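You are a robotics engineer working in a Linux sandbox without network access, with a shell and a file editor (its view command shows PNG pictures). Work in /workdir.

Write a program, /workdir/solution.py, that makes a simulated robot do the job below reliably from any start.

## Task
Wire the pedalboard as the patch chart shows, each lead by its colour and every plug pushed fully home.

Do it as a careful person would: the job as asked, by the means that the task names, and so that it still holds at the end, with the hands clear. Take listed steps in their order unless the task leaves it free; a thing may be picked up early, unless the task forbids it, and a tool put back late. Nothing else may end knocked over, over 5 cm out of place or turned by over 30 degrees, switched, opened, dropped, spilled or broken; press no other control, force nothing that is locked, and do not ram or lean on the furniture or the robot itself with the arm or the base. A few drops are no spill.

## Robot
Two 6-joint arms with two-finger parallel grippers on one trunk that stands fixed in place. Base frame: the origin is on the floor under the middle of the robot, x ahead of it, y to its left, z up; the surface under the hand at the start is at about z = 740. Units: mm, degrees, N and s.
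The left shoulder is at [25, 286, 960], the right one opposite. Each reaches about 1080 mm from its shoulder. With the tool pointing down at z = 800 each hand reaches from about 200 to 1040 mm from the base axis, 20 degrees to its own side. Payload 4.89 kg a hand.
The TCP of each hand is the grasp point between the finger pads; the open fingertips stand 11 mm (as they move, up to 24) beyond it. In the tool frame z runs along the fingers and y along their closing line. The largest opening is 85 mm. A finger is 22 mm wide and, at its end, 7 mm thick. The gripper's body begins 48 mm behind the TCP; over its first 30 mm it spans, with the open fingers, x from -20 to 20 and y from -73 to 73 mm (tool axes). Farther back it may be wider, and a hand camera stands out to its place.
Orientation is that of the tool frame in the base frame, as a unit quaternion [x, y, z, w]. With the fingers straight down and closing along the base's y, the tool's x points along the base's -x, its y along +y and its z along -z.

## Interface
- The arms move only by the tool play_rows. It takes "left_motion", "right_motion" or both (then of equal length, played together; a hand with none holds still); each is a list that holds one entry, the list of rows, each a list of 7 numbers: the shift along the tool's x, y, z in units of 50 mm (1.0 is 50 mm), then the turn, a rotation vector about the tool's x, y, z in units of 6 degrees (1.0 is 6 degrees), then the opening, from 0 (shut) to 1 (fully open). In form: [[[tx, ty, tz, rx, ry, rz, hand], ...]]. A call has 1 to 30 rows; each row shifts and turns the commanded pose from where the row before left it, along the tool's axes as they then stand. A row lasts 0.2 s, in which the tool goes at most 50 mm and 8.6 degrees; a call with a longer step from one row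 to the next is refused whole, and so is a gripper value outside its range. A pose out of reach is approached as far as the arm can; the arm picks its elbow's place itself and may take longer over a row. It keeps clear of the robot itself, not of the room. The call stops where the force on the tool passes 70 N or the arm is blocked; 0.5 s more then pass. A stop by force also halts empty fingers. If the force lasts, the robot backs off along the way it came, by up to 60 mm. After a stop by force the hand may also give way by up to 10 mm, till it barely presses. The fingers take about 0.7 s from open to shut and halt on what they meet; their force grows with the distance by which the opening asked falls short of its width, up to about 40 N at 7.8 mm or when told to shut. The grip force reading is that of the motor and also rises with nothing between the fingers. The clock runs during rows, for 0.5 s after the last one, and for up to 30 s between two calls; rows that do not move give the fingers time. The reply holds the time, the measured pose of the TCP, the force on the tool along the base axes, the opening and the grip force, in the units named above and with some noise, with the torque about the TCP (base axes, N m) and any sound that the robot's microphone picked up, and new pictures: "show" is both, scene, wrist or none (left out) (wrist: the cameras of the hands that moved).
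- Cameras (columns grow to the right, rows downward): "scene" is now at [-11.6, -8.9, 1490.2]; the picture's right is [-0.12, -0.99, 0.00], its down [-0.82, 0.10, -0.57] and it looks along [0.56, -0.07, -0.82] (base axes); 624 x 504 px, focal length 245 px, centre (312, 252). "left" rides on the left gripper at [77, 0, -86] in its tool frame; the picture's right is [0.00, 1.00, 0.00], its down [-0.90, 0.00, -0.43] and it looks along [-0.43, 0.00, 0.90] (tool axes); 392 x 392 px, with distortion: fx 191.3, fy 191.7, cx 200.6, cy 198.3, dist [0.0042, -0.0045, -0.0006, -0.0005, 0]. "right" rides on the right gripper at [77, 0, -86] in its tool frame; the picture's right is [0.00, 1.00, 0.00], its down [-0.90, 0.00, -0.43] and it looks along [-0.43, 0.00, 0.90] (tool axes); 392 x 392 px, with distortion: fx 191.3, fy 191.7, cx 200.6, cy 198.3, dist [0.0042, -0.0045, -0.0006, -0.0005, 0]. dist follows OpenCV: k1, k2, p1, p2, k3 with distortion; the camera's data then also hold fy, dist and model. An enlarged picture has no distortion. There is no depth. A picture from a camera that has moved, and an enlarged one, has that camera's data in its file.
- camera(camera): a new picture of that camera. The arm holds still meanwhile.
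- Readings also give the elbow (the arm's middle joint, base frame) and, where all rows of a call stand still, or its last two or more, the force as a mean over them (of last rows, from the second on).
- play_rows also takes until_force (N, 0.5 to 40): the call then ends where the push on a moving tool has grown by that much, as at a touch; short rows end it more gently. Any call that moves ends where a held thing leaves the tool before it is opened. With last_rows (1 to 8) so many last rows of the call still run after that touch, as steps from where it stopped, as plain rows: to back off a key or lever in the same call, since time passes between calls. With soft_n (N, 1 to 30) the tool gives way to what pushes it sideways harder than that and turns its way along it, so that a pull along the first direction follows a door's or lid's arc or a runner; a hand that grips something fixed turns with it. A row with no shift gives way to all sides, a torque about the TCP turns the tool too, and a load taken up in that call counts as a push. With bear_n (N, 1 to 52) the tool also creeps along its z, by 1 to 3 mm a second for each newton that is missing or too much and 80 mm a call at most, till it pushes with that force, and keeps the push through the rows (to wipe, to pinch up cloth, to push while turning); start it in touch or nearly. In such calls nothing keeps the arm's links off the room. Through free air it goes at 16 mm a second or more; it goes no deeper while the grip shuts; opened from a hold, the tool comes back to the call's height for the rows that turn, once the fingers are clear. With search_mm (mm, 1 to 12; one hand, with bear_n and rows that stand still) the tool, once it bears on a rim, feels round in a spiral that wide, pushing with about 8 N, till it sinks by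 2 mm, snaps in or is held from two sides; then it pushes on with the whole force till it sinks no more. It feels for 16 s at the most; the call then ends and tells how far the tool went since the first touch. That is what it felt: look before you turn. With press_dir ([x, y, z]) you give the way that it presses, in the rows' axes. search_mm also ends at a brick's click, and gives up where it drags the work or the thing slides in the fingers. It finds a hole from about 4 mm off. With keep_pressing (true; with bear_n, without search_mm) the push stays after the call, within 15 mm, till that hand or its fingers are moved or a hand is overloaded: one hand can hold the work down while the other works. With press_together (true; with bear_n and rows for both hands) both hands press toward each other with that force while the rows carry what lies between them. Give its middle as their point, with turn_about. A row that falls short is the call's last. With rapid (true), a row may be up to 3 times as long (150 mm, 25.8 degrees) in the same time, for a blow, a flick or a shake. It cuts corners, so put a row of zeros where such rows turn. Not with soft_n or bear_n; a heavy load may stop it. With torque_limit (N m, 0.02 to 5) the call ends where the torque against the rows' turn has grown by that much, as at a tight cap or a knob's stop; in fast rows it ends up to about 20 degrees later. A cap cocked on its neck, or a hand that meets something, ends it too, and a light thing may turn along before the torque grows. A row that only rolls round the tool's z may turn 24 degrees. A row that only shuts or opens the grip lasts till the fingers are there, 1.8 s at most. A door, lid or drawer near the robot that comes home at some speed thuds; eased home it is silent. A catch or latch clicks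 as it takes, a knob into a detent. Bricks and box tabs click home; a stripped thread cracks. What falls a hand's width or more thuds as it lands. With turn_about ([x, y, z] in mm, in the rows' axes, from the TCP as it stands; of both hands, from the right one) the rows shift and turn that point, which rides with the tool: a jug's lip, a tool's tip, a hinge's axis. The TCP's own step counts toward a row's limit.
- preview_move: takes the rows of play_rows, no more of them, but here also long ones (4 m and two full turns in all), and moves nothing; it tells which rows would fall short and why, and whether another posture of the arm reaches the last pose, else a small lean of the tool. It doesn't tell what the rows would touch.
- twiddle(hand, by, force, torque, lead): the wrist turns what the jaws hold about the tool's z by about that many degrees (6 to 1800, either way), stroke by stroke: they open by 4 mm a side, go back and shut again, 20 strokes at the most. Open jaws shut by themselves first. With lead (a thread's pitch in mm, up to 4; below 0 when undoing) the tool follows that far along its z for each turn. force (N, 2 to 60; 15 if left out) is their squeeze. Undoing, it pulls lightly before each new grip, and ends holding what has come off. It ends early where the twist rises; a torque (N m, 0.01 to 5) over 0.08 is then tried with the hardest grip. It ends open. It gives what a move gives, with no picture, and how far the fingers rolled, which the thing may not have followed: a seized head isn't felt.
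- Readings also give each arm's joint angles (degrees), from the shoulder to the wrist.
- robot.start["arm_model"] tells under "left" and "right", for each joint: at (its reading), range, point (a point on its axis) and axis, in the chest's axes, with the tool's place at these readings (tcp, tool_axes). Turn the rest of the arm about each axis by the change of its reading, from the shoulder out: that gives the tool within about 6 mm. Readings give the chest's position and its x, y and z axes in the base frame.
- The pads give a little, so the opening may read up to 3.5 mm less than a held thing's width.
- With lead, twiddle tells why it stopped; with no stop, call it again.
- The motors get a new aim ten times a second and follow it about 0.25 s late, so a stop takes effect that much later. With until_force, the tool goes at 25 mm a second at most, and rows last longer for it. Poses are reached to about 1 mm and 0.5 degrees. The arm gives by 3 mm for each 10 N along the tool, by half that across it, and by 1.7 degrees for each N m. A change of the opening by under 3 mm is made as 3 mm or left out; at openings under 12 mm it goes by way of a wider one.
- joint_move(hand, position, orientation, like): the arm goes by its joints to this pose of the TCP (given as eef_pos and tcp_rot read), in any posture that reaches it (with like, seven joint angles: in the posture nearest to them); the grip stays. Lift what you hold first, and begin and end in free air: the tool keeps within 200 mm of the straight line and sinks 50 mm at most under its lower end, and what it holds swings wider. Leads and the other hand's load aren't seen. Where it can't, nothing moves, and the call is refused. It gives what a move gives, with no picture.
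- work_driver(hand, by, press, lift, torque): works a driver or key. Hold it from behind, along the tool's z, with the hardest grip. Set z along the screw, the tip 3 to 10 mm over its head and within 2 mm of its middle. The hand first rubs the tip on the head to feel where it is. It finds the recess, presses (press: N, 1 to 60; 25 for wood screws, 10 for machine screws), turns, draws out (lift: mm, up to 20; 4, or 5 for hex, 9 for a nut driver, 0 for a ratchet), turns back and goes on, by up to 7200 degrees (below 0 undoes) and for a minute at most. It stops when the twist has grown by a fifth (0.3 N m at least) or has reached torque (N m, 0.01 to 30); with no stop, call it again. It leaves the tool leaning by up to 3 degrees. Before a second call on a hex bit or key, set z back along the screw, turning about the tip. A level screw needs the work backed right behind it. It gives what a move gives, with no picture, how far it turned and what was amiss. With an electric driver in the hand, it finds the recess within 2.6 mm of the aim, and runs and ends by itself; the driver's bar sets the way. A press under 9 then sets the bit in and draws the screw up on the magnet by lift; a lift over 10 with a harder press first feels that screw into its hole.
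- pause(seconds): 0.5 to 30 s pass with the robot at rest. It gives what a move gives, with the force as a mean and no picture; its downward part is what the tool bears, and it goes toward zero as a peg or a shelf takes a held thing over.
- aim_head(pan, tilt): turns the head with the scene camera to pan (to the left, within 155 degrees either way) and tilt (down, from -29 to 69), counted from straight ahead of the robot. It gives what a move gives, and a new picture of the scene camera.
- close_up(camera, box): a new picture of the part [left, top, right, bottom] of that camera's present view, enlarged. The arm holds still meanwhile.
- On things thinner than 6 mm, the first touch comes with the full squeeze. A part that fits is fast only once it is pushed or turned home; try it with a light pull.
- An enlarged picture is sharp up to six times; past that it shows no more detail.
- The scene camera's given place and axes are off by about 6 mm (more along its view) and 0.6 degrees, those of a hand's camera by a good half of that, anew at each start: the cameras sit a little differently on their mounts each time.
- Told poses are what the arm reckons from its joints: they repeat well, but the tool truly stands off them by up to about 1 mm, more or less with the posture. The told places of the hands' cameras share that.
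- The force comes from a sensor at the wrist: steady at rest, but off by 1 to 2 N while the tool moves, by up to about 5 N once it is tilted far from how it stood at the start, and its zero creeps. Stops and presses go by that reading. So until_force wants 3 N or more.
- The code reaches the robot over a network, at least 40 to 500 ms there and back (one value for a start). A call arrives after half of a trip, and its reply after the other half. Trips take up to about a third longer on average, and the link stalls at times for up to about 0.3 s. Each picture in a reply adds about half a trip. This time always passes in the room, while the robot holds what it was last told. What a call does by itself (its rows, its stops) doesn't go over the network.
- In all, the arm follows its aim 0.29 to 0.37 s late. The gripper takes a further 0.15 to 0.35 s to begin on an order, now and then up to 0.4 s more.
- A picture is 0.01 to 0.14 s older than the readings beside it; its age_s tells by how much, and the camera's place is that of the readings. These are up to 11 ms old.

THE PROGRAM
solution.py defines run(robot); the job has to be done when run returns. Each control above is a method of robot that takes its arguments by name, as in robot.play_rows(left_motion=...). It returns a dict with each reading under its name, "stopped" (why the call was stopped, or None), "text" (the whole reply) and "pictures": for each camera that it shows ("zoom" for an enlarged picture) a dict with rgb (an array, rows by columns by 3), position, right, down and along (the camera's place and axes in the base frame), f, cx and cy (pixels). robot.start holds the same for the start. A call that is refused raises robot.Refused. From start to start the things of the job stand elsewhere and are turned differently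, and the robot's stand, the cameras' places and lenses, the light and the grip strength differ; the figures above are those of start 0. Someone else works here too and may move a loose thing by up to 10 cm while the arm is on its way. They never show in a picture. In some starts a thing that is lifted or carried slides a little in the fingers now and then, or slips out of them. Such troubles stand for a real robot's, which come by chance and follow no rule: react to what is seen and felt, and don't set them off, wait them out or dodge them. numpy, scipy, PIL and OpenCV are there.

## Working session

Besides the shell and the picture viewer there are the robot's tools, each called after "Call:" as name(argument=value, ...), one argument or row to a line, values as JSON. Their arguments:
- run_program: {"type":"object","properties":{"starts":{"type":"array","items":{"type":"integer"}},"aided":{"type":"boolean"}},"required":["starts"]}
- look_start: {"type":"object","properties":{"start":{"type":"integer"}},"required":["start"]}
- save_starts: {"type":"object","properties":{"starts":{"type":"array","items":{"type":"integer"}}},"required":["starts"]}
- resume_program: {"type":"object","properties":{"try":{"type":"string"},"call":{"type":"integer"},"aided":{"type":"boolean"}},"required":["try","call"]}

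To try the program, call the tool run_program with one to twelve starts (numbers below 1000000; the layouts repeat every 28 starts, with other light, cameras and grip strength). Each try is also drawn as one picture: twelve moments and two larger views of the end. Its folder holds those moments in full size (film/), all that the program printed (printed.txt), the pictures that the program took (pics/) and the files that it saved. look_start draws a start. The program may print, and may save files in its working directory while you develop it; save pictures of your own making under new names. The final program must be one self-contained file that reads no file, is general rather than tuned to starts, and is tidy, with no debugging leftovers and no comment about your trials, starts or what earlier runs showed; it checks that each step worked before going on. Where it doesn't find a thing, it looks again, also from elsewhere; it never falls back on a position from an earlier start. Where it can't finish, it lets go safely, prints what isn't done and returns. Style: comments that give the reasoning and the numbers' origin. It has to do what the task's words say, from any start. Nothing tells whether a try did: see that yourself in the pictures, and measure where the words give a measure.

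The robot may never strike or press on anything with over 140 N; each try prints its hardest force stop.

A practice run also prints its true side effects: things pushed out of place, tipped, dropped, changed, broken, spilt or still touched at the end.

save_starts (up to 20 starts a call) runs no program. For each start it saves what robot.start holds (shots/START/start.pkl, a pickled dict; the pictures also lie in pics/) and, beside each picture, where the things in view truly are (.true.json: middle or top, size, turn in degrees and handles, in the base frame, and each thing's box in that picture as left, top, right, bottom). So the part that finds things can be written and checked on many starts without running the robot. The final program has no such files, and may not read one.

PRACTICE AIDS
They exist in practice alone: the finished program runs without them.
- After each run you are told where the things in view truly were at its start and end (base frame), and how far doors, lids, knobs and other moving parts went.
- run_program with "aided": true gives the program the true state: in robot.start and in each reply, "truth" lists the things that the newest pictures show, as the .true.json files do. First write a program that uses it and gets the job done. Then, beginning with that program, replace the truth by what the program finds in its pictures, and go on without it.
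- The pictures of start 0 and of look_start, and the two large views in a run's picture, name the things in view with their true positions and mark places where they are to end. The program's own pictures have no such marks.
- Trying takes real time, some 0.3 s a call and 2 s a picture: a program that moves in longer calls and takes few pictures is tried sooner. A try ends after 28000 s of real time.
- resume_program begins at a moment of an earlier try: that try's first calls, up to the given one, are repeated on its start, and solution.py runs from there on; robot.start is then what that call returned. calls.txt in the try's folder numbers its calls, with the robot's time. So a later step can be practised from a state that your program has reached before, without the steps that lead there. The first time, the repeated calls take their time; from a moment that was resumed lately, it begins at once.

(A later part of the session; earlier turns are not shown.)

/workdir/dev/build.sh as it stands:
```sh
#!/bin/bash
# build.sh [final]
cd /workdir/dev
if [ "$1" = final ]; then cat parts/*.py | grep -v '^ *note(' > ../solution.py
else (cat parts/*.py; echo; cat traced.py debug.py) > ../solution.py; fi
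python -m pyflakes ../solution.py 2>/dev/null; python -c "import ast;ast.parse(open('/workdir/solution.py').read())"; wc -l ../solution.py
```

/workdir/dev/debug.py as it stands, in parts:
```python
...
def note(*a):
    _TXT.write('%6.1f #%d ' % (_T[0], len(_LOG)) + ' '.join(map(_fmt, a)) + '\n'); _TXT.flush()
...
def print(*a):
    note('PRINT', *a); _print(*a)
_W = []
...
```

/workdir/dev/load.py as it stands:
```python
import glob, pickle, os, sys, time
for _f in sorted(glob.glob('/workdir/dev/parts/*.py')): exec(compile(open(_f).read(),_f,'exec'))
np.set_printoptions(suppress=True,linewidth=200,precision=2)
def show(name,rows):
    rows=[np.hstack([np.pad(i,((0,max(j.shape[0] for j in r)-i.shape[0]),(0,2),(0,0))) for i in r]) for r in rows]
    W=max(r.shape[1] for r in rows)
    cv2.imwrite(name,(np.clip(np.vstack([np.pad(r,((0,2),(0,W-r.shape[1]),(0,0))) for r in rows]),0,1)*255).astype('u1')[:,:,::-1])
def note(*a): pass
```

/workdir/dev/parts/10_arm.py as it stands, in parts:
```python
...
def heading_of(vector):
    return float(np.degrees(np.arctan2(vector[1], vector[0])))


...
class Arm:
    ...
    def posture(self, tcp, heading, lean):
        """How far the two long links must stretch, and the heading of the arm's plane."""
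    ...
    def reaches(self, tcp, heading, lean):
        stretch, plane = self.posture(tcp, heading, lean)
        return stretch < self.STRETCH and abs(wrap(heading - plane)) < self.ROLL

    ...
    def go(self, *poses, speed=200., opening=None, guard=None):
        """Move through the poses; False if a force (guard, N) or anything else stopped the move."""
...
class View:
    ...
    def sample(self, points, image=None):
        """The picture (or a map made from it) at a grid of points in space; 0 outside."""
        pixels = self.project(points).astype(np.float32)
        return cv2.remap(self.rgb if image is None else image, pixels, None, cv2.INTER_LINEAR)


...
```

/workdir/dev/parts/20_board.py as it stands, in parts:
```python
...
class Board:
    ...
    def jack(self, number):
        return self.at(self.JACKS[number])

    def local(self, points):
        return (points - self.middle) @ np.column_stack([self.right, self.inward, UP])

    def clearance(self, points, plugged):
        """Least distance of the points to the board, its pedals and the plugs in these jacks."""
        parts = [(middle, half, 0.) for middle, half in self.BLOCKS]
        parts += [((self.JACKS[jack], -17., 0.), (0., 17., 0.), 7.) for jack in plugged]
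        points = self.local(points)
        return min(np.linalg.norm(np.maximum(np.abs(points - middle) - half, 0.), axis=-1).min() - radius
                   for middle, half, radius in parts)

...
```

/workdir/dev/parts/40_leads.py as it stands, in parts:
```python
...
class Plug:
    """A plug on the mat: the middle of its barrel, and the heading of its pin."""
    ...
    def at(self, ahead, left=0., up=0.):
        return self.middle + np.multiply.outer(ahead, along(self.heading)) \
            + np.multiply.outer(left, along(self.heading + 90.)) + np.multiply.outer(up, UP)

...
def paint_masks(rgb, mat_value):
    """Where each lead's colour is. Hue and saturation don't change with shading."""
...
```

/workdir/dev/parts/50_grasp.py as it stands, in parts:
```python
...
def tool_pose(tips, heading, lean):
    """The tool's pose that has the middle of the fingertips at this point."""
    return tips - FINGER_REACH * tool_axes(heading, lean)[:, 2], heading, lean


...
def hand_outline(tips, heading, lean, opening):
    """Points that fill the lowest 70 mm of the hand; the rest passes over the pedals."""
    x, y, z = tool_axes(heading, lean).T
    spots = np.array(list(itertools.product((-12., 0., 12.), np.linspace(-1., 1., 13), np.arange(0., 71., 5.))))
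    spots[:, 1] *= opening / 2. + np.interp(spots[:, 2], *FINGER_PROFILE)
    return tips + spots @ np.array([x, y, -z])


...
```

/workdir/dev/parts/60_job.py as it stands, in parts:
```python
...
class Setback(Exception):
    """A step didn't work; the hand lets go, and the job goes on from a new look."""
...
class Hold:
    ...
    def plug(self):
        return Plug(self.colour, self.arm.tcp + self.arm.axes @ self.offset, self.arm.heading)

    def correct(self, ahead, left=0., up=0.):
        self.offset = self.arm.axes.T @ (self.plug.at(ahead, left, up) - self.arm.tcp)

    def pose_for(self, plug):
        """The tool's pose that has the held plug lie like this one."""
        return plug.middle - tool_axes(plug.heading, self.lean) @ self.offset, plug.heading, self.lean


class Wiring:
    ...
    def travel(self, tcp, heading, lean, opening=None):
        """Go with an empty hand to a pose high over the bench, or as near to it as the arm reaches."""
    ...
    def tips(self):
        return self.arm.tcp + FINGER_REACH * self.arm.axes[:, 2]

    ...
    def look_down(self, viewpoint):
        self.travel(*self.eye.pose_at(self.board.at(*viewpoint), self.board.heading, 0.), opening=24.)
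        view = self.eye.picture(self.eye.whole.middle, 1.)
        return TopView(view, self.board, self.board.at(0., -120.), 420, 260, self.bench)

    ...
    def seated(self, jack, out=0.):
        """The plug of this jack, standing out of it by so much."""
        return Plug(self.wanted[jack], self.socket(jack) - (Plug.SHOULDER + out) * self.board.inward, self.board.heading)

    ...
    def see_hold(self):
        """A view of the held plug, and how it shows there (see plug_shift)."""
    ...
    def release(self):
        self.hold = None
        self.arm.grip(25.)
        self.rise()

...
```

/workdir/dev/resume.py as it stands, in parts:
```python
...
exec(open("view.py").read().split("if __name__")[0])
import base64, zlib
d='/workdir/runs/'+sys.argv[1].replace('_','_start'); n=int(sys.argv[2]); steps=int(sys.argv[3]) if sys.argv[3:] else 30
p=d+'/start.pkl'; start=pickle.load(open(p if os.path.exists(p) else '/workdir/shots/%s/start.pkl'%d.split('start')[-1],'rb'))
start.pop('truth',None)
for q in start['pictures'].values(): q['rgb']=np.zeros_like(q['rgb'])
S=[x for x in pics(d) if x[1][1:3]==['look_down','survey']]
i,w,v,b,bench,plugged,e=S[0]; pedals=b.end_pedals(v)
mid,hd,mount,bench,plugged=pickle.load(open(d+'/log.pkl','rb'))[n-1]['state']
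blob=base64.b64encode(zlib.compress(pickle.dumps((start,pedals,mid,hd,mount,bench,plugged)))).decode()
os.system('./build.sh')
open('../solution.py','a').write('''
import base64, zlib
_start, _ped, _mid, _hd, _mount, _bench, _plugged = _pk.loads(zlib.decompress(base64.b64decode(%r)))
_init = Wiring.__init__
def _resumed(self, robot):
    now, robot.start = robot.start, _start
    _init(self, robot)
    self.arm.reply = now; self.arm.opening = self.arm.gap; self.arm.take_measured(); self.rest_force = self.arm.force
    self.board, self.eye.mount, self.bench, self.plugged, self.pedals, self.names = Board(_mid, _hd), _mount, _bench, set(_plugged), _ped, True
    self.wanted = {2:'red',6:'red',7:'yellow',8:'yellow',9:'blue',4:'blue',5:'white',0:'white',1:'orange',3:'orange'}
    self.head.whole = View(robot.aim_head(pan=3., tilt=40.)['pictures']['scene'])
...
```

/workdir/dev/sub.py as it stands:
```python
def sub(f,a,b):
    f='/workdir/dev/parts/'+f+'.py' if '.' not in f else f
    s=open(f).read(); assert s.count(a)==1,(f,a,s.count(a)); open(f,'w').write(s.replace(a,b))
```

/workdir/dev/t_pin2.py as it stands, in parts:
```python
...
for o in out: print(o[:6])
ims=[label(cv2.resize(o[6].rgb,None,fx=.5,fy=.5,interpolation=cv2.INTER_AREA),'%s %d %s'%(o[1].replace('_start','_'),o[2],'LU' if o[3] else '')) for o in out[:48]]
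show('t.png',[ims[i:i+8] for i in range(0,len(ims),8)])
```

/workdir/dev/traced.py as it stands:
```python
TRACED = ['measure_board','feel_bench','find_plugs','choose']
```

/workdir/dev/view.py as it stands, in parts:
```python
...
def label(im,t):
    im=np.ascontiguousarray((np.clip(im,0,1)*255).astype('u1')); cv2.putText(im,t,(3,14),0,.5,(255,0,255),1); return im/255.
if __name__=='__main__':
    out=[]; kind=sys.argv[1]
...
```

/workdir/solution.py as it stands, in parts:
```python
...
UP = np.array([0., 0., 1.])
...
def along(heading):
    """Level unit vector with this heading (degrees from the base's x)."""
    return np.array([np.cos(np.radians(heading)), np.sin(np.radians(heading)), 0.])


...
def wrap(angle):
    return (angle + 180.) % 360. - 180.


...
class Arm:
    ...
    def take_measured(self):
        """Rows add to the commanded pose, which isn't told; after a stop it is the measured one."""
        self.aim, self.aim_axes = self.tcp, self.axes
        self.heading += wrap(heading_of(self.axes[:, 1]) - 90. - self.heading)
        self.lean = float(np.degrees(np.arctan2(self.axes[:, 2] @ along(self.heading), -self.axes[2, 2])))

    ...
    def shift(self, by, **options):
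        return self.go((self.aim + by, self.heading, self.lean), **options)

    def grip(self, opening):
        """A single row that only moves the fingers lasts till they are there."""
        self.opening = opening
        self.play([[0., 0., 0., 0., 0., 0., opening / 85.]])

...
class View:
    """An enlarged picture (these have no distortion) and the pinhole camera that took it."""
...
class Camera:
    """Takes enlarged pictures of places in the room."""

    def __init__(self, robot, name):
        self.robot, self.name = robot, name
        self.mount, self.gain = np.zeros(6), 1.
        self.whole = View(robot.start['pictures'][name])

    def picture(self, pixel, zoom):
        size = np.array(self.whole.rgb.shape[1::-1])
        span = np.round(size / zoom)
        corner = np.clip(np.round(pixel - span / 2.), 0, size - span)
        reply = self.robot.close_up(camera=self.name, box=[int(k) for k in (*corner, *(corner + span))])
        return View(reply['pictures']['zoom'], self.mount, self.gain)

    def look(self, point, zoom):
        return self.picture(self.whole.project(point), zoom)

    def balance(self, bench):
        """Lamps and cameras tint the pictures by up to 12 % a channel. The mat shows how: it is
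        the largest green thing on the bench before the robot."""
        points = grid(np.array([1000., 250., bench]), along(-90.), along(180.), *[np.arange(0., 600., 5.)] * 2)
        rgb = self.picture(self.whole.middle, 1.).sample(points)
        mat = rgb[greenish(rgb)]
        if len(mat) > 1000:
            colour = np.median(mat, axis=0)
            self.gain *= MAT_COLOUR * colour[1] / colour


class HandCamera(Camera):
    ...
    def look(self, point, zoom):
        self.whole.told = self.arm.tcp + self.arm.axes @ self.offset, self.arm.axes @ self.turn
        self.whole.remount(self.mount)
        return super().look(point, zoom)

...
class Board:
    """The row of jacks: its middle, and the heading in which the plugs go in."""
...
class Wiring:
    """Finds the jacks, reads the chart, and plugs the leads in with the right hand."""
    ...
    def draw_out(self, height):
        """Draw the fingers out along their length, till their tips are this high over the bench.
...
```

```bash
cd /workdir; ls shots/204 shots/204/pics; python -c "
import json;d=json.load(open('shots/204/pics/000_scene.true.json'));print(json.dumps(d)[:1500])"; sed -n 1,75p dev/parts/20_board.py
```

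```text
shots/204:
pics
start.pkl

shots/204/pics:
000_left.json
000_left.png
000_left.true.json
000_right.json
000_right.png
000_right.true.json
000_scene.json
000_scene.png
000_scene.true.json
{"time_s": 0.0, "things": [{"name": "red patch lead", "centre": [633.0, 77.0, 743.0], "corners": [[679.0, 155.0, 747.0], [569.0, 41.0, 742.0], [596.0, 14.0, 742.0], [713.0, 121.0, 747.0]], "top_z": 747.0, "box": [285, 243, 327, 280]}, {"name": "red patch plug", "centre": [701.0, 177.0, 747.0], "size": [14.0, 14.0, 66.0], "yaw": -46.0, "tilt": 90, "foot_top_z": [740.0, 754.0], "box": [274, 239, 287, 250]}, {"name": "red patch plug", "centre": [735.0, 143.0, 747.0], "size": [14.0, 14.0, 66.0], "yaw": -46.0, "tilt": 90, "foot_top_z": [740.0, 754.0], "box": [285, 232, 298, 244]}, {"name": "yellow patch lead", "centre": [729.0, -83.0, 743.0], "corners": [[662.0, -108.0, 742.0], [683.0, -139.0, 742.0], [815.0, -51.0, 747.0], [787.0, -12.0, 747.0]], "top_z": 747.0, "box": [337, 225, 375, 260]}, {"name": "yellow patch plug", "centre": [812.0, 6.0, 747.0], "size": [14.0, 14.0, 66.0], "yaw": -54.0, "tilt": 90, "foot_top_z": [740.0, 754.0], "box": [327, 219, 338, 231]}, {"name": "yellow patch plug", "centre": [840.0, -33.0, 747.0], "size": [14.0, 14.0, 66.0], "yaw": -54.0, "tilt": 90, "foot_top_z": [740.0, 754.0], "box": [338, 215, 349, 226]}, {"name": "blue patch lead", "centre": [510.0, 136.0, 743.0], "corners": [[444.0, 109.0, 742.0], [466.0, 80.0, 742.0], [595.0, 170.0, 747.0], [566.0, 208.0, 747.0]], "top_z": 747.0, "box": [263, 269, 302, 314]}, {"name": "blue patch plug", "centre": [591.0, 227.0, 747.0], "size": [14.0, 14.0, 66.0], "yaw": -53.0, "tilt": 90, "foot_top_z": [740.0, 7


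# ---------------------------------------------------------------- the pedalboard

class Board:
    """The row of jacks: its middle, and the heading in which the plugs go in."""

    # Five boxes 95 mm apart, each with two jacks 38 mm apart, 44 mm over the bench.
    BOXES = 95. * np.arange(-2, 3)
    JACKS = np.ravel(BOXES[:, None] + [-19., 19.])
    JACK_HEIGHT = 44.
    # Middle and half size (right, inward, up) of the board itself and of the pedals with their knobs.
    BLOCKS = np.array([[(0., 72., -30.5), (245., 75., 13.5)], [(0., 66., 0.), (227., 66., 36.)]])

    def __init__(self, middle, heading):
        self.middle, self.heading = np.array(middle, float), heading
        self.inward, self.right = along(heading), along(heading - 90.)

    def at(self, right, inward=0., up=0.):
        return self.middle + right * self.right + inward * self.inward + up * UP

    def jack(self, number):
        return self.at(self.JACKS[number])

    def local(self, points):
        return (points - self.middle) @ np.column_stack([self.right, self.inward, UP])

    def clearance(self, points, plugged):
        """Least distance of the points to the board, its pedals and the plugs in these jacks."""
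        parts = [(middle, half, 0.) for middle, half in self.BLOCKS]
        parts += [((self.JACKS[jack], -17., 0.), (0., 17., 0.), 7.) for jack in plugged]
        points = self.local(points)
        return min(np.linalg.norm(np.maximum(np.abs(points - middle) - half, 0.), axis=-1).min() - radius
                   for middle, half, radius in parts)

    def end_pedals(self, view, margin=0.):
        """The labels and knobs of the two outer pedals, redrawn from above at 0.5 mm a pixel."""
        return [view.sample(grid(self.at(right, 30., 22.), self.right, self.inward, np.arange(-38. - margin, 38. + margin, 0.5),
                                 np.arange(-28. - margin, 28. + margin, 0.5))) for right in self.BOXES[[0, -1]]]

    def found_in(self, view, pedals):
        """The board where this view shows these two pedals; None if they aren't within 45 mm."""
        places, margin = [], 45.
        for right, pedal, around in zip(self.BOXES[[0, -1]], pedals, self.end_pedals(view, margin)):
            _, likeness, _, pixel = cv2.minMaxLoc(cv2.matchTemplate(around, pedal, cv2.TM_CCOEFF_NORMED))
            if likeness < 0.65:
                return None
            places.append(self.at(right + pixel[0] / 2. - margin, 30. + pixel[1] / 2. - margin))
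        if abs(np.linalg.norm(places[1] - places[0]) - np.ptp(self.BOXES)) > 8.:
            return None
        heading = heading_of(places[1] - places[0]) + 90.
        return Board(np.mean(places, axis=0) - 30. * along(heading), heading)


def box_colour(rgb):
    """Which box has this paint; the chart's tabs are printed in the same colours."""
    hue, saturation, _ = hsv_of(np.median(rgb.reshape(-1, 3), axis=0)[None, None])[:, 0, 0]
    if saturation < 0.22:
        return 'grey'
    return min(BOX_HUES, key=lambda name: abs(wrap(hue - BOX_HUES[name])))


def rough_board(view, bench):
    """The board from the head's picture, to some 30 mm: the big pink and light blue patches at
    the height of the pedals' tops lie a whole number of boxes apart."""
    step = 3.
    points = grid(np.array([1400., 700., bench + 66.]), along(-90.), along(180.),
                  np.arange(0., 1400., step), np.arange(0., 1100., step))
    hue, saturation, value = hsv_of(view.sample(points))
    patches = []
    for name in ('pink', 'blue'):
        mask = (abs(wrap(hue - BOX_HUES[name])) < 15.) & (saturation > 0.3) & (value > 0.12)
        # Closing bridges the label and the knobs. A pedal then covers 6000 to 14000 mm2.
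        mask = cv2.morphologyEx(mask.astype(np.uint8), cv2.MORPH_CLOSE, np.ones((9, 9)))
        patches.append([points[blob[:, 1], blob[:, 0]].mean(axis=0)
```

```bash
cd /workdir/dev; cat > exp.py <<'E'
# exp.py START PLUGGED BODYFILE : debug build that resumes with the board taken from the truth; BODYFILE defines experiment(w)
import sys,os,pickle,base64,zlib,numpy as np
start=pickle.load(open('/workdir/shots/%s/start.pkl'%sys.argv[1],'rb')); start.pop('truth',None)
for q in start['pictures'].values(): q['rgb']=np.zeros_like(q['rgb'])
blob=base64.b64encode(zlib.compress(pickle.dumps(start))).decode()
os.system('./build.sh')
open('../solution.py','a').write('''
import base64, zlib
_start = _pk.loads(zlib.decompress(base64.b64decode(%r)))
def snap(w, name, zoom=5.):
    v = w.head.look(w.arm.tcp + 30 * UP, zoom); h = w.eye.picture(w.eye.whole.middle, 1.)
    im = np.hstack([cv2.resize(v.rgb, (485, 392)), h.rgb]); im = np.ascontiguousarray((im[..., ::-1] * 255).astype('u1'))
    cv2.putText(im, name, (4, 16), 0, .6, (255, 0, 255), 2); cv2.imwrite('snap_%%03d.png' %% len(_LOG), im)
def _run(robot):
    now, robot.start = robot.start, _start
    w = Wiring(robot); _W.append(w)
    w.arm.reply = now; w.arm.opening = 0. if w.arm.gap < 15 else w.arm.gap; w.arm.take_measured()
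    w.wanted = {2:'red',6:'red',7:'yellow',8:'yellow',9:'blue',4:'blue',5:'white',0:'white',1:'orange',3:'orange'}
    r = robot.aim_head(pan=3., tilt=40.); w.head.whole = View(r['pictures']['scene'])
    T = r['truth']; T = T['things'] if isinstance(T, dict) else T
    b = next(t for t in T if t['name'] == 'pedalboard'); note(b)
    hd = wrap(2 * (b['yaw'] + 90 - 45)) / 2 + 45
    hd = hd if abs(hd - 45) < 45 else wrap(2 * (b['yaw'] - 45)) / 2 + 45
    w.board = Board(np.r_[(np.array(b['centre']) - 72. * along(hd))[:2], 784.], hd); w.plugged = set(%s); w.names = True
    experiment(w)
''' % (blob, sys.argv[2]) + open(sys.argv[3]).read())
E
cat > e1.txt <<'E'
def experiment(w):
    arm = w.arm
    w.rest_force = np.zeros(3)
    snap(w, 'held')
    arm.grip(25.); snap(w, 'open25')
    w.draw_out(120.); snap(w, 'out120')
    arm.grip(60.); snap(w, 'open60')
    arm.grip(0.); snap(w, 'shut')
    arm.shift(60 * UP, guard=6.); snap(w, 'up60')
    arm.shift(60 * UP, guard=6.); snap(w, 'up120')
E
python exp.py 204 '[7,8,1,3,2,6]' e1.txt
cat > snaps.py <<'E'
import sys,glob,cv2,numpy as np
fs=sorted(glob.glob('/workdir/runs/%s*/snap_*.png'%sys.argv[1].replace('_','_start')))
ims=[cv2.imread(f) for f in fs]
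while len(ims)%2: ims.append(0*ims[0])
cv2.imwrite('/workdir/dev/t.png',cv2.resize(np.vstack([np.hstack(ims[i:i+2]) for i in range(0,len(ims),2)]),None,fx=.85,fy=.85,interpolation=cv2.INTER_AREA))
E
```

```text
1560 ../solution.py
```

Call:
resume_program(
  try="021_start204",
  call=160,
  aided=true,
)

```text
start 204: the program ran to its end; ended at 447 s after 27 calls; force stops 0; side effects: pb orange lead is still touched; picture: runs/023_start204/film.png
truly, at the start (base frame, mm): red patch lead middle [633.0, 77.0, 743.0]; red patch plug middle [701.0, 177.0, 747.0], turned -46.0 degrees; red patch plug middle [735.0, 143.0, 747.0], turned -46.0 degrees; yellow patch lead middle [729.0, -83.0, 743.0]; yellow patch plug middle [812.0, 6.0, 747.0], turned -54.0 degrees; yellow patch plug middle [840.0, -33.0, 747.0], turned -54.0 degrees; blue patch lead middle [510.0, 136.0, 743.0]; blue patch plug middle [591.0, 227.0, 747.0], turned -53.0 degrees; blue patch plug middle [620.0, 188.0, 747.0], turned -53.0 degrees; white patch lead middle [851.0, -185.0, 743.0]; white patch plug middle [899.0, -74.0, 747.0], turned -35.0 degrees; white patch plug middle [938.0, -101.0, 747.0], turned -35.0 degrees; orange patch lead middle [684.0, -21.0, 743.0]; orange patch plug middle [748.0, 82.0, 747.0], turned -43.0 degrees; orange patch plug middle [783.0, 49.0, 747.0], turned -43.0 degrees; pedalboard middle [864.0, 213.0, 780.0], turned -46.0 degrees
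truly, at the end (base frame, mm): red patch lead middle [720.0, 102.0, 764.0]; red patch plug middle [732.0, 245.0, 784.0], turned -46.0 degrees; red patch plug middle [863.0, 107.0, 784.0], turned -47.0 degrees; yellow patch lead middle [824.0, -21.0, 764.0]; yellow patch plug middle [889.0, 79.0, 784.0], turned -46.0 degrees; yellow patch plug middle [928.0, 38.0, 784.0], turned -46.0 degrees; blue patch lead middle [510.0, 136.0, 743.0]; blue patch plug middle [591.0, 227.0, 747.0], turned -53.0 degrees; blue patch plug middle [620.0, 188.0, 747.0], turned -53.0 degrees; white patch lead middle [851.0, -185.0, 743.0]; white patch plug middle [899.0, -74.0, 747.0], turned -35.0 degrees; orange patch lead middle [688.0, 234.0, 862.0]; orange patch plug middle [693.0, 286.0, 785.0], turned -46.0 degrees; orange patch plug middle [758.0, 217.0, 784.0], turned -47.0 degrees; pedalboard middle [865.0, 214.0, 780.0], turned -46.0 degrees; patch chart middle [1028.0, 329.0, 963.0], turned -46.0 degrees
```

```bash
cd /workdir/dev; cat ../runs/023_start204/log.txt | cut -c1-220; python snaps.py 023_204
```

```text
 423.2 #1 {'name': 'pedalboard', 'centre': [865.0, 214.0, 780.0], 'size': [490.0, 150.0, 80.0], 'yaw': -46.0, 'tilt': 0, 'foot_top_z': [740.0, 820.0]}
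 425.4 #4     grip:152<experiment:1584<_run:1579 [-114.4  -14.9   19.4] F [-0.4 -1.1  1.3] gap 25.6
 428.4 #7     go:133<shift:147<draw_out:935 [-113.9  -19.    52.9] F [-0.6 -1.8 -1.7] gap 25.2 stopped in row 2 (right hand): the force on the tool changed by as muc
 429.9 #8     go:133<shift:147<draw_out:935 [-113.8  -19.8   60.2] F [ 0.4 -2.2 -4.3] gap 25.2 stopped in row 1 (right hand): the force on the tool changed by as muc
 431.3 #9     go:133<shift:147<draw_out:935 [-114.5  -20.4   63.9] F [ 0.5 -1.9 -6. ] gap 24.8 stopped in row 1 (right hand): the force on the tool changed by as muc
 432.6 #10     go:133<shift:147<draw_out:935 [-113.7  -20.    64.7] F [-0.1 -2.7 -5.8] gap 24.8 stopped in row 1 (right hand): the force on the tool changed by as muc
 432.6 #10 give way -0.1 -2.7
 434.2 #11     go:133<shift:147<give_way:920 [-114.5  -39.4   65.7] F [-0.4  0.3 -4.4] gap 25.2
 435.5 #12     go:133<shift:147<draw_out:935 [-115.1  -39.6   67.3] F [-0.4 -0.1 -5.4] gap 25.2 stopped in row 1 (right hand): the force on the tool changed by as muc
 436.8 #13     go:133<shift:147<draw_out:935 [-114.6  -39.1   68. ] F [-1.1  0.3 -6.1] gap 25.2 stopped in row 1 (right hand): the force on the tool changed by as muc
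 439.8 #16     grip:152<experiment:1586<_run:1579 [-114.1  -38.6   62.9] F [ -0.7  -1.  -11.1] gap 59.5
 443.0 #19     grip:152<experiment:1587<_run:1579 [-114.2  -38.5   67.2] F [ 0.  -0.7 -0.3] gap 0.8
 444.8 #22     go:133<shift:147<experiment:1588 [-114.3  -39.3   72.6] F [ 0.1 -0.5 -3.7] gap 0.8 stopped in row 1 (right hand): the force on the tool changed by as muc
 446.6 #25     go:133<shift:147<experiment:1589 [-113.9  -38.8   74.3] F [-0.2  0.1 -5.1] gap 0.8 stopped in row 1 (right hand): the force on the tool changed by as muc
 446.6 #27 cpu 1.4
```

View /workdir/dev/t.png

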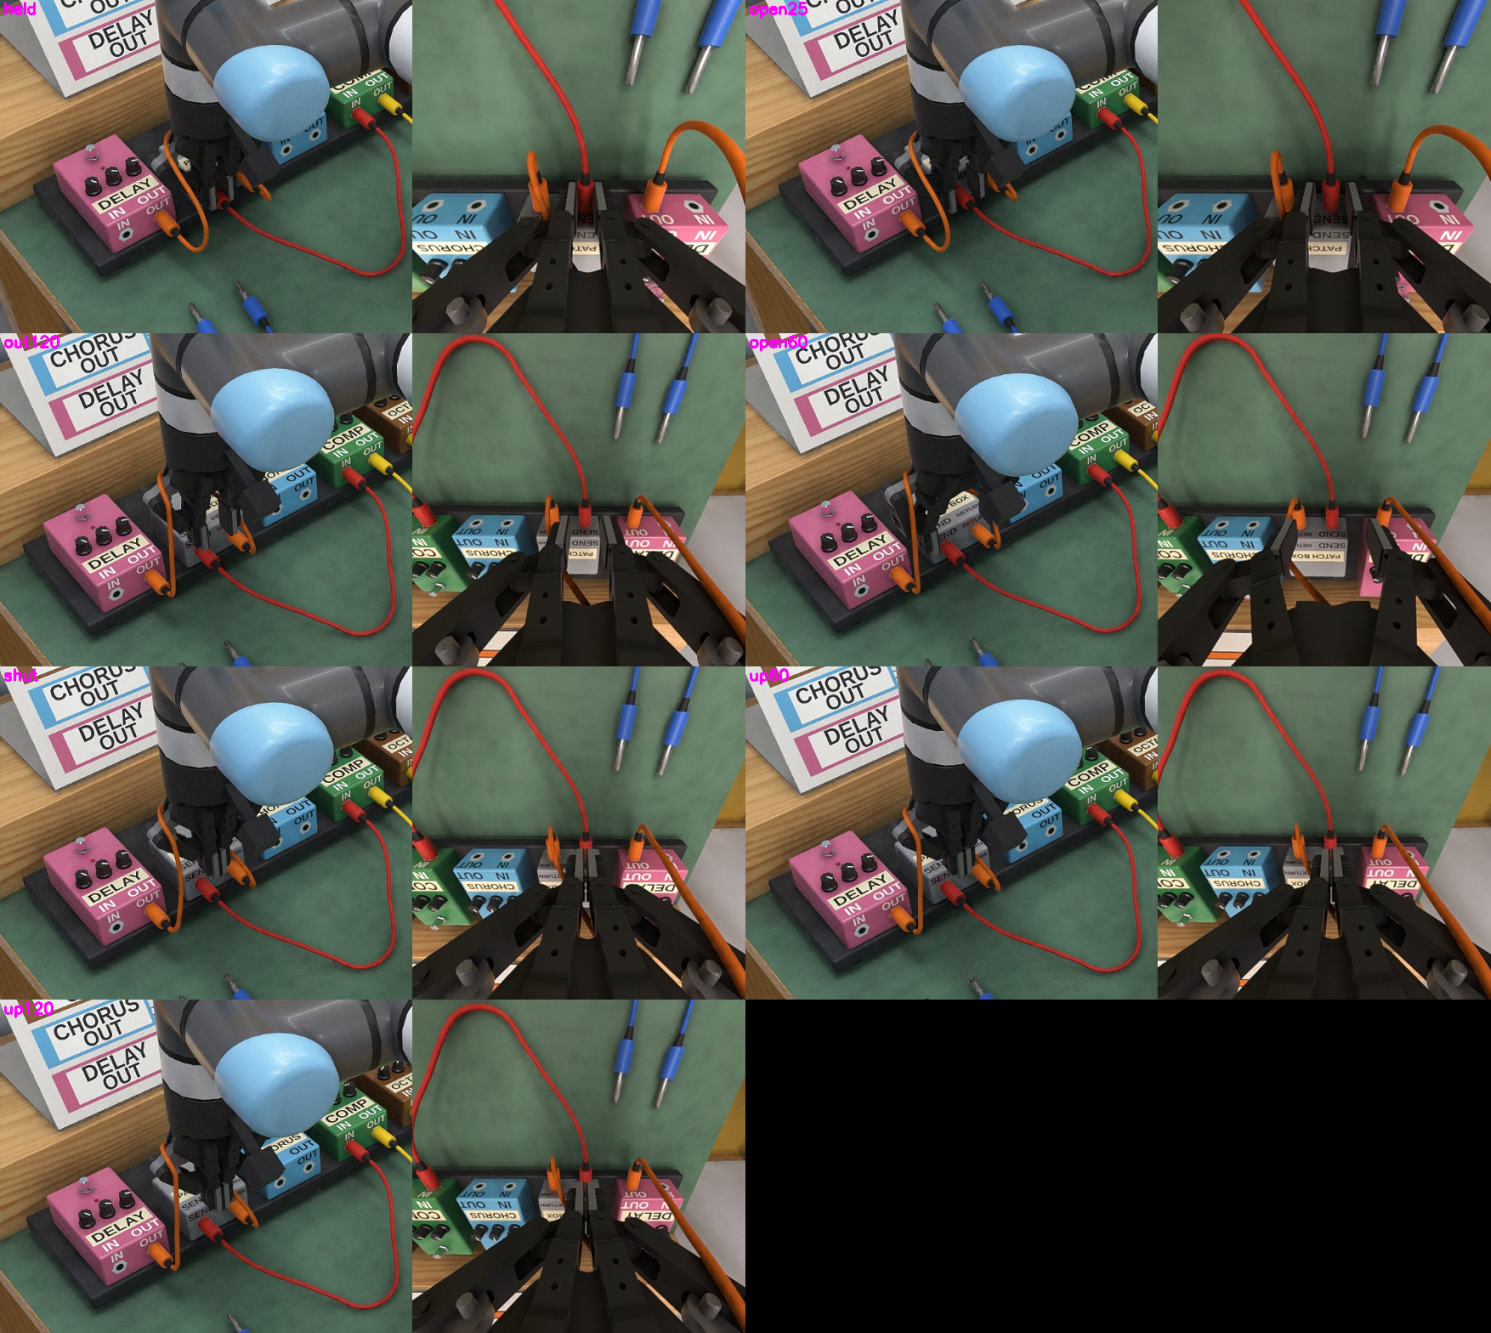

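```bash
cd /workdir/dev; cat > e2.txt <<'E'
def experiment(w):
    arm = w.arm; b = w.board
    w.rest_force = np.zeros(3)
    arm.grip(25.)
    arm.shift(100 * UP, guard=6.)
    arm.grip(0.)
    right = b.local(w.tips())[0]
    for side in (-1., 1.):
        note('down', arm.go(tool_pose(b.at(right, -70., 22.), arm.heading, arm.lean), guard=6.)); snap(w, 'down')
        note('side', arm.go(tool_pose(b.at(right + side * 90., -70., 22.), arm.heading, arm.lean), guard=6.)); snap(w, 'side %d' % side)
        ok = arm.shift(170 * UP, guard=6.); snap(w, 'up %s' % ok)
        if ok: break
E
python exp.py 204 '[7,8,1,3,2,6]' e2.txt
```

```text
1560 ../solution.py
```

Call:
resume_program(
  try="021_start204",
  call=160,
  aided=true,
)

```text
start 204: the program ran to its end; ended at 455 s after 22 calls; force stops 0; side effects: none; picture: runs/024_start204/film.png
truly, at the start (base frame, mm): red patch lead middle [633.0, 77.0, 743.0]; red patch plug middle [701.0, 177.0, 747.0], turned -46.0 degrees; red patch plug middle [735.0, 143.0, 747.0], turned -46.0 degrees; yellow patch lead middle [729.0, -83.0, 743.0]; yellow patch plug middle [812.0, 6.0, 747.0], turned -54.0 degrees; yellow patch plug middle [840.0, -33.0, 747.0], turned -54.0 degrees; blue patch lead middle [510.0, 136.0, 743.0]; blue patch plug middle [591.0, 227.0, 747.0], turned -53.0 degrees; blue patch plug middle [620.0, 188.0, 747.0], turned -53.0 degrees; white patch lead middle [851.0, -185.0, 743.0]; white patch plug middle [899.0, -74.0, 747.0], turned -35.0 degrees; white patch plug middle [938.0, -101.0, 747.0], turned -35.0 degrees; orange patch lead middle [684.0, -21.0, 743.0]; orange patch plug middle [748.0, 82.0, 747.0], turned -43.0 degrees; orange patch plug middle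 [783.0, 49.0, 747.0], turned -43.0 degrees; pedalboard middle [864.0, 213.0, 780.0], turned -46.0 degrees
truly, at the end (base frame, mm): red patch lead middle [720.0, 102.0, 764.0]; red patch plug middle [732.0, 245.0, 784.0], turned -46.0 degrees; red patch plug middle [863.0, 107.0, 784.0], turned -47.0 degrees; yellow patch lead middle [824.0, -21.0, 764.0]; yellow patch plug middle [889.0, 79.0, 784.0], turned -46.0 degrees; yellow patch plug middle [928.0, 38.0, 784.0], turned -46.0 degrees; blue patch lead middle [510.0, 136.0, 743.0]; blue patch plug middle [591.0, 227.0, 747.0], turned -53.0 degrees; blue patch plug middle [620.0, 188.0, 747.0], turned -53.0 degrees; white patch lead middle [851.0, -185.0, 743.0]; white patch plug middle [899.0, -74.0, 747.0], turned -35.0 degrees; white patch plug middle [938.0, -101.0, 747.0], turned -35.0 degrees; orange patch lead middle [654.0, 207.0, 842.0]; orange patch plug middle [693.0, 286.0, 784.0], turned -47.0 degrees; orange patch plug middle [758.0, 217.0, 784.0], turned -47.0 degrees; pedalboard middle [865.0, 214.0, 780.0], turned -46.0 degrees
```

```bash
cd /workdir/dev; d=$(ls -d ../runs/* | tail -1); cat $d/log.txt | cut -c1-150; python snaps.py $(basename $d | sed s/start//)
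```

```text
 423.2 #1 {'name': 'pedalboard', 'centre': [865.0, 214.0, 780.0], 'size': [490.0, 150.0, 80.0], 'yaw': -46.0, 'tilt': 0, 'foot_top_z': [740.0, 820.0]}
 425.0 #2     grip:152<experiment:1583<_run:1579 [-114.5  -15.    19.4] F [-0.5 -1.   1.1] gap 25.6
 427.4 #3     go:133<shift:147<experiment:1584 [-114.   -14.2   52.2] F [ 0.  -2.1 -2.4] gap 25.2 stopped in row 2 (right hand): the force on the tool
 429.7 #4     grip:152<experiment:1585<_run:1579 [-113.8  -14.1   52.1] F [-0.2 -0.4  1. ] gap 0.0
 432.8 #5     go:133<experiment:1588<_run:1579 [-113.5  -72.8   46.9] F [-0.5 -0.1  0.5] gap 0.0
 432.8 #5 down True
 436.2 #8     go:133<experiment:1589<_run:1579 [-158.9  -73.    45.2] F [ 2.2  1.  -2.4] gap 0.0 stopped in row 2 (right hand): the force on the tool 
 436.2 #8 side False
 438.1 #11     go:133<shift:147<experiment:1590 [-158.1  -72.3   50.7] F [ 3.2  0.8 -4. ] gap 0.0 stopped in row 1 (right hand): the force on the tool
 441.3 #14     go:133<experiment:1588<_run:1579 [-115.1  -73.4   47.5] F [-0.9 -0.2  0.7] gap 0.0
 441.3 #14 down True
 446.1 #17     go:133<experiment:1589<_run:1579 [-25.1 -72.7  47.8] F [-0.5 -0.2  0.7] gap 0.0
 446.1 #17 side True
 454.1 #20     go:133<shift:147<experiment:1590 [-25.4 -73.6 217.9] F [-0.6 -0.3  0.4] gap 0.0
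 454.1 #22 cpu 1.0
```

View /workdir/dev/t.png

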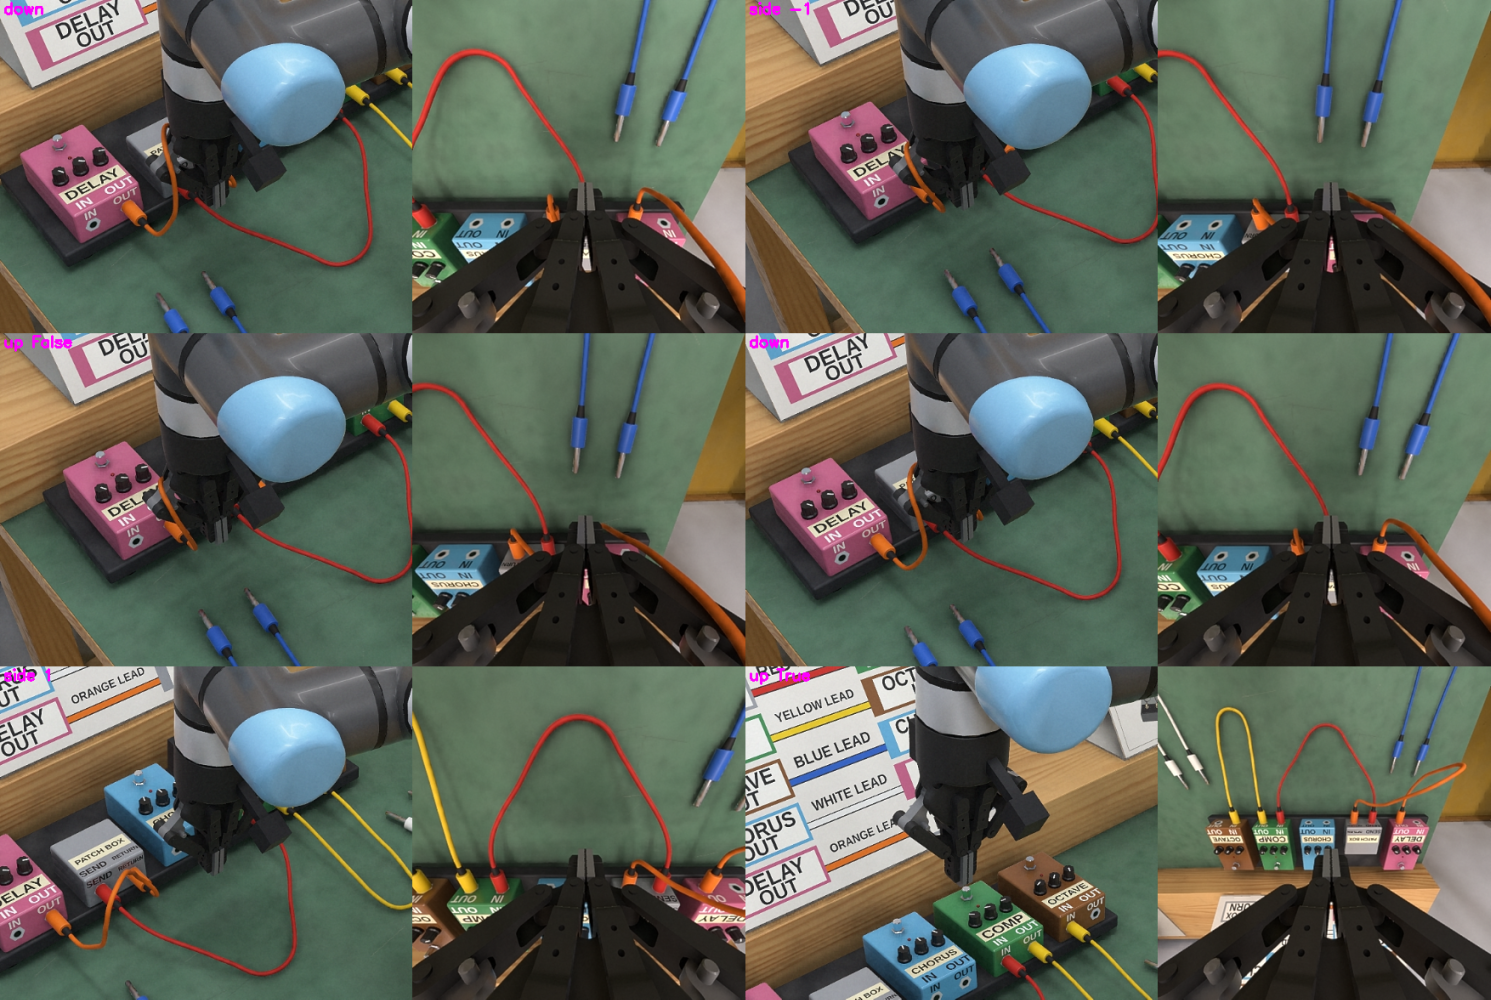

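```bash
cd /workdir/dev; cp -r parts old/parts_v4; cat >> parts/45_close.py <<'E'


def cable_across(view, plug, colours, reach):
    """Whether a cable of one of these colours crosses between the fingers, within so far ahead of the
    held plug's middle. Glints show on the pin only, and what lies under it shows beside it only."""
    barrel = view.sample(plug.at(*np.meshgrid(np.arange(-10., 8.), np.arange(-3., 4.)), 6.))
    lines = view.sample(plug.at(*np.meshgrid(np.arange(16., reach, 0.5), (-5.5, -1.5, 1.5, 5.5)), 3.))
    paint = paint_masks(lines, 0.5 * np.median(barrel.max(axis=2)))
    # The cable is 5 mm thick; half of that must show on each line.
    return any(0.5 * paint[colour].sum(axis=1).min() >= 2.5 for colour in colours - {plug.colour})
E
cat > t_pin3.py <<'E'
exec(open("view.py").read().split("if __name__")[0])
W={2:'red',6:'red',7:'yellow',8:'yellow',9:'blue',4:'blue',5:'white',0:'white',1:'orange',3:'orange'}
out=[];n=0
for run,i,lu,col,plugged,(mid,hd),(png,f,c,pl,ax) in pickle.load(open('pin.pkl','rb')):
    v=View.__new__(View); v.rgb=(cv2.imdecode(png,1)/255.).astype('f4'); v.f,v.middle,v.place,v.axes=f,c,pl,ax
    p=Plug(col,mid,hd); cols={W[j] for j in plugged}; n+=not lu
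    if cable_across(v,p,cols,41. if lu else 70.): out.append((0,run,i,lu,col,[k for k in cols if cable_across(v,p,{k},70.)],v))
out.sort(key=lambda o:o[3]); print(n,len(out))
for o in out: print(o[1:6])
ims=[label(cv2.resize(o[6].rgb,None,fx=.5,fy=.5,interpolation=cv2.INTER_AREA),'%s %d %s'%(o[1].replace('_start','_'),o[2],'LU' if o[3] else '')) for o in out[:40]]
show('t.png',[ims[i:i+8] for i in range(0,len(ims),8)])
E
timeout 500 python t_pin3.py
```

```text
448 23
('014_start18', 125, False, 'red', ['orange'])
('014_start2', 136, False, 'red', ['orange'])
('014_start2', 197, False, 'blue', ['white'])
('014_start7', 149, False, 'red', ['orange'])
('016_start11', 218, False, 'white', ['blue'])
('016_start25', 152, False, 'red', ['orange'])
('017_start61', 113, False, 'red', ['orange'])
('017_start71', 159, False, 'blue', ['orange'])
('017_start75', 134, False, 'red', ['orange'])
('017_start76', 188, False, 'blue', ['orange'])
('017_start82', 114, False, 'red', ['orange'])
('019_start74', 67, False, 'red', ['orange'])
('020_start109', 143, False, 'red', ['orange'])
('020_start110', 122, False, 'red', ['orange'])
('020_start87', 234, False, 'blue', ['white'])
('014_start12', 241, True, 'blue', ['orange', 'white'])
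('014_start18', 269, True, 'red', ['white'])
('014_start2', 220, True, 'blue', ['orange', 'white'])
('014_start7', 258, True, 'blue', ['orange', 'white'])
('017_start68', 214, True, 'white', ['red'])
('017_start75', 137, True, 'red', ['orange'])
('020_start110', 278, True, 'white', ['red'])
('020_start96', 305, True, 'blue', ['white'])
```

View /workdir/dev/t.png

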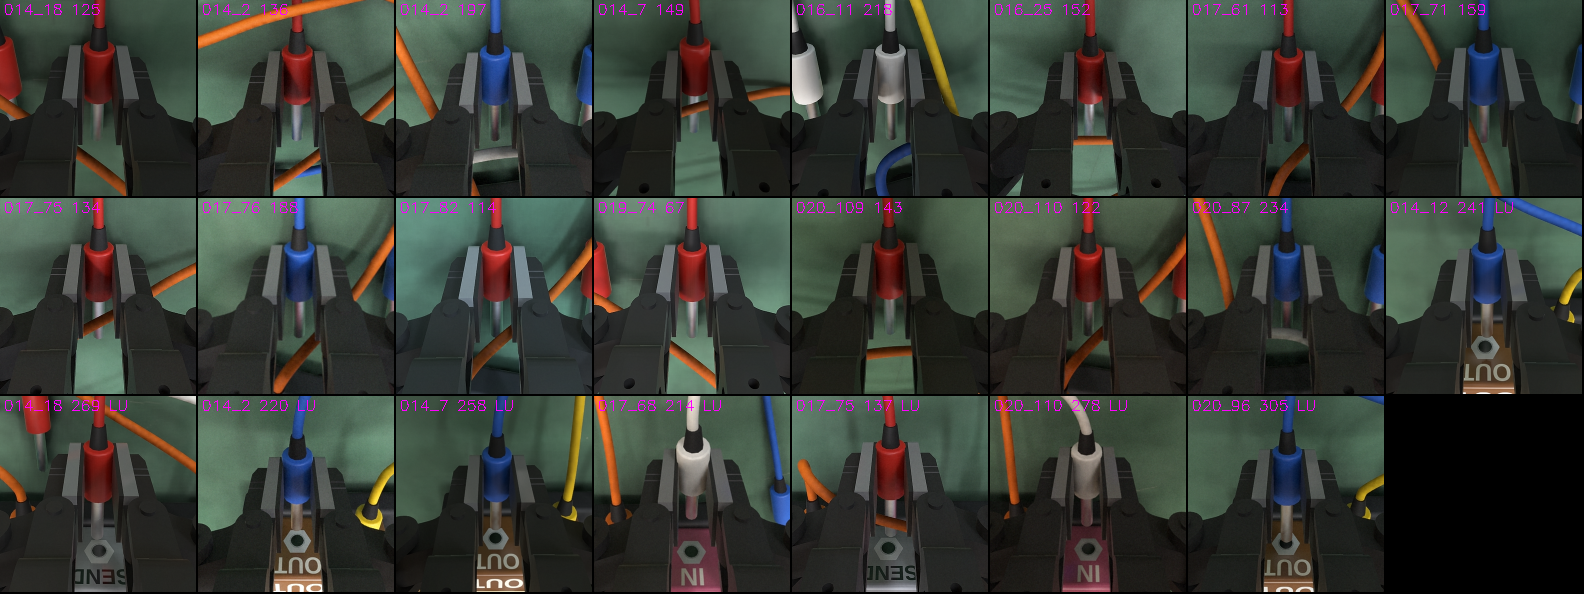

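```bash
cd /workdir/dev; cat > ed1.py <<'E'
from sub import sub
sub('60_job','''    def travel(self, tcp, heading, lean, opening=None):
        """Go with an empty hand to a pose high over the bench, or as near to it as the arm reaches."""
        arm = self.arm
        while arm.posture(tcp, heading, lean)[0] > arm.STRETCH:
            tcp = tcp - 10. * along(heading_of(tcp - arm.base))
        start = arm.aim, arm.heading, arm.lean
        # Once a lead is in a jack, a cable caught on the hand would tow the board.
        if arm.go((tcp, heading, lean), opening=opening, guard=8. if self.plugged else None):
            return
        arm.go(start, guard=20.)
        arm.grip(85.)
        # Each such stop may shift the board by 7 mm.
        self.catches += 1
        raise (Setback if self.catches < 5 else Stuck)('the hand caught on something')
''','''    def travel(self, tcp, heading, lean, opening=None):
        """Go with an empty hand to a pose high over the bench, or as near to it as the arm reaches."""
        arm = self.arm
        start = arm.aim, arm.heading, arm.lean
        # Once a lead is in a jack, a cable caught on the hand would tow the board.
        if arm.go(arm.within_reach(tcp, heading, lean), opening=opening, guard=8. if self.plugged else None):
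            return
        arm.go(start, guard=20.)
        if self.plugged:
            self.unhook()
        # Each such stop may shift the board by 7 mm.
        self.catches += 1
        raise (Setback if self.catches < 5 else Stuck)('the hand caught on something')
''')
sub('10_arm','''    def rows_through(self''','''    def within_reach(self, tcp, heading, lean):
        """This pose, drawn in toward the shoulder if it is too far."""
        while self.posture(tcp, heading, lean)[0] > self.STRETCH:
            tcp = tcp - 10. * along(heading_of(tcp - self.base))
        return tcp, heading, lean

    def rows_through(self''')
sub('60_job','''                self.draw_out(height)
                if self.board.clearance(hand_outline(self.tips(), arm.heading, arm.lean, 60.), self.plugged) > 4.:
                    arm.grip(60.)
''','''                self.draw_out(height)
                if self.tips()[2] < self.bench + height - 20.:
                    self.unhook()
                elif self.board.clearance(hand_outline(self.tips(), arm.heading, arm.lean, 60.), self.plugged) > 4.:
                    arm.grip(60.)

    def unhook(self):
        """Get the empty hand out of a loop that holds it. One that hangs over a knuckle comes off
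        when the shut hand goes low and to the other side, one across the fingers when they open."""
        arm, tips = self.arm, self.tips()

        def pose(aside, up):
            right, inward, _ = self.board.local(tips + aside * along(arm.heading - 90.))
            return arm.within_reach(*tool_pose(self.board.at(right, min(inward, -70.), up), arm.heading, arm.lean))

        # 22 mm over the jacks the fingers pass the seated plugs; 190 mm over them no loop reaches.
        arm.go(pose(0., 22.), guard=15.)
        for opening, aside in ((0., 90.), (0., -90.), (60., 0.)):
            arm.grip(opening)
            arm.go(pose(aside, 22.), guard=6.)
            note('unhook', opening, aside)
            if arm.go(pose(aside, 190.), guard=6.):
                return
            arm.go(pose(0., 22.), guard=15.)
''')
sub('60_job','''    def way_out(self, pin_covered):
        """The poses that lift the held plug over the pedals' height. It is first drawn back from
        the board, from under a seated plug, or from under a cable that lies over its pin."""''','''    def pin_crossed(self, view, reach):
        return cable_across(view, self.hold.plug, {self.wanted[jack] for jack in self.plugged}, reach)

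    def way_out(self, least):
        """The poses that lift the held plug over the pedals' height. It is first drawn back, by this
        much at least, and from the board or from under a seated plug."""''')
sub('60_job','''2. * (pin_covered and back > 30.) - 0.02 * back''','''2. * (back >= least) - 0.02 * back''')
sub('60_job','''    def carry(self, jack, pin_covered):
        """Bring the held plug over its jack. Its cable may drag others along, which takes up to 10 N."""
        over = self.seated(jack, self.HOME + 25.)
        over.middle += 43. * UP
        if not self.arm.go(*self.way_out(pin_covered), self.hold.pose_for(over), guard=11.):
''','''    def slip_out(self):
        """Draw the held plug from under a cable and lift it; False if a force stopped that. A loop
        that rode along on the pin would end up round the hand."""
        for least in (36., 48.):
            low, high = self.way_out(least)
            if not self.arm.go(low, high, guard=11.):
                return False
            if not self.pin_crossed(self.eye.look(self.hold.plug.at(15.), 2.8), Plug.TIP):
                return True
            note('still on the pin')
            self.arm.go(low, guard=11.)
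        raise Setback('another cable stays on the pin')

    def carry(self, jack, pin_covered):
        """Bring the held plug over its jack. Its cable may drag others along, which takes up to 10 N."""
        over = self.seated(jack, self.HOME + 25.)
        over.middle += 43. * UP
        if pin_covered:
            arrived = self.slip_out() and self.arm.go(self.hold.pose_for(over), guard=11.)
        else:
            arrived = self.arm.go(*self.way_out(0.), self.hold.pose_for(over), guard=11.)
        if not arrived:
''')
sub('60_job','''        _, shift = self.see_hold()
        if shift is not None:
            self.hold.correct(*shift[:2])
        self.carry(jack, clutter.pin_covered)
''','''        view, shift = self.see_hold()
        if shift is not None:
            self.hold.correct(*shift[:2])
        # The fingers may have pushed an arching cable over the pin; high over it, it shows well ahead.
        self.carry(jack, clutter.pin_covered or self.pin_crossed(view, 70.))
''')
E
python ed1.py; cat > e3.txt <<'E'
def experiment(w):
    w.rest_force = np.zeros(3)
    w.release(); snap(w, 'released')
    w.look_down(w.VIEWPOINTS[0]); snap(w, 'survey')
E
python exp.py 204 '[7,8,1,3,2,6]' e3.txt; grep -n "draw_out" ../runs/0{14,16,17,19,20}*/log.txt | grep stopped | cut -d: -f1 | uniq -c; grep -n -B12 -A12 "draw_out.*stopped" ../runs/017_start74/log.txt | cut -c1-170 | head -70
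```

```text
1617 ../solution.py
      1 ../runs/020_start110/log.txt
      1 ../runs/020_start93/log.txt
```

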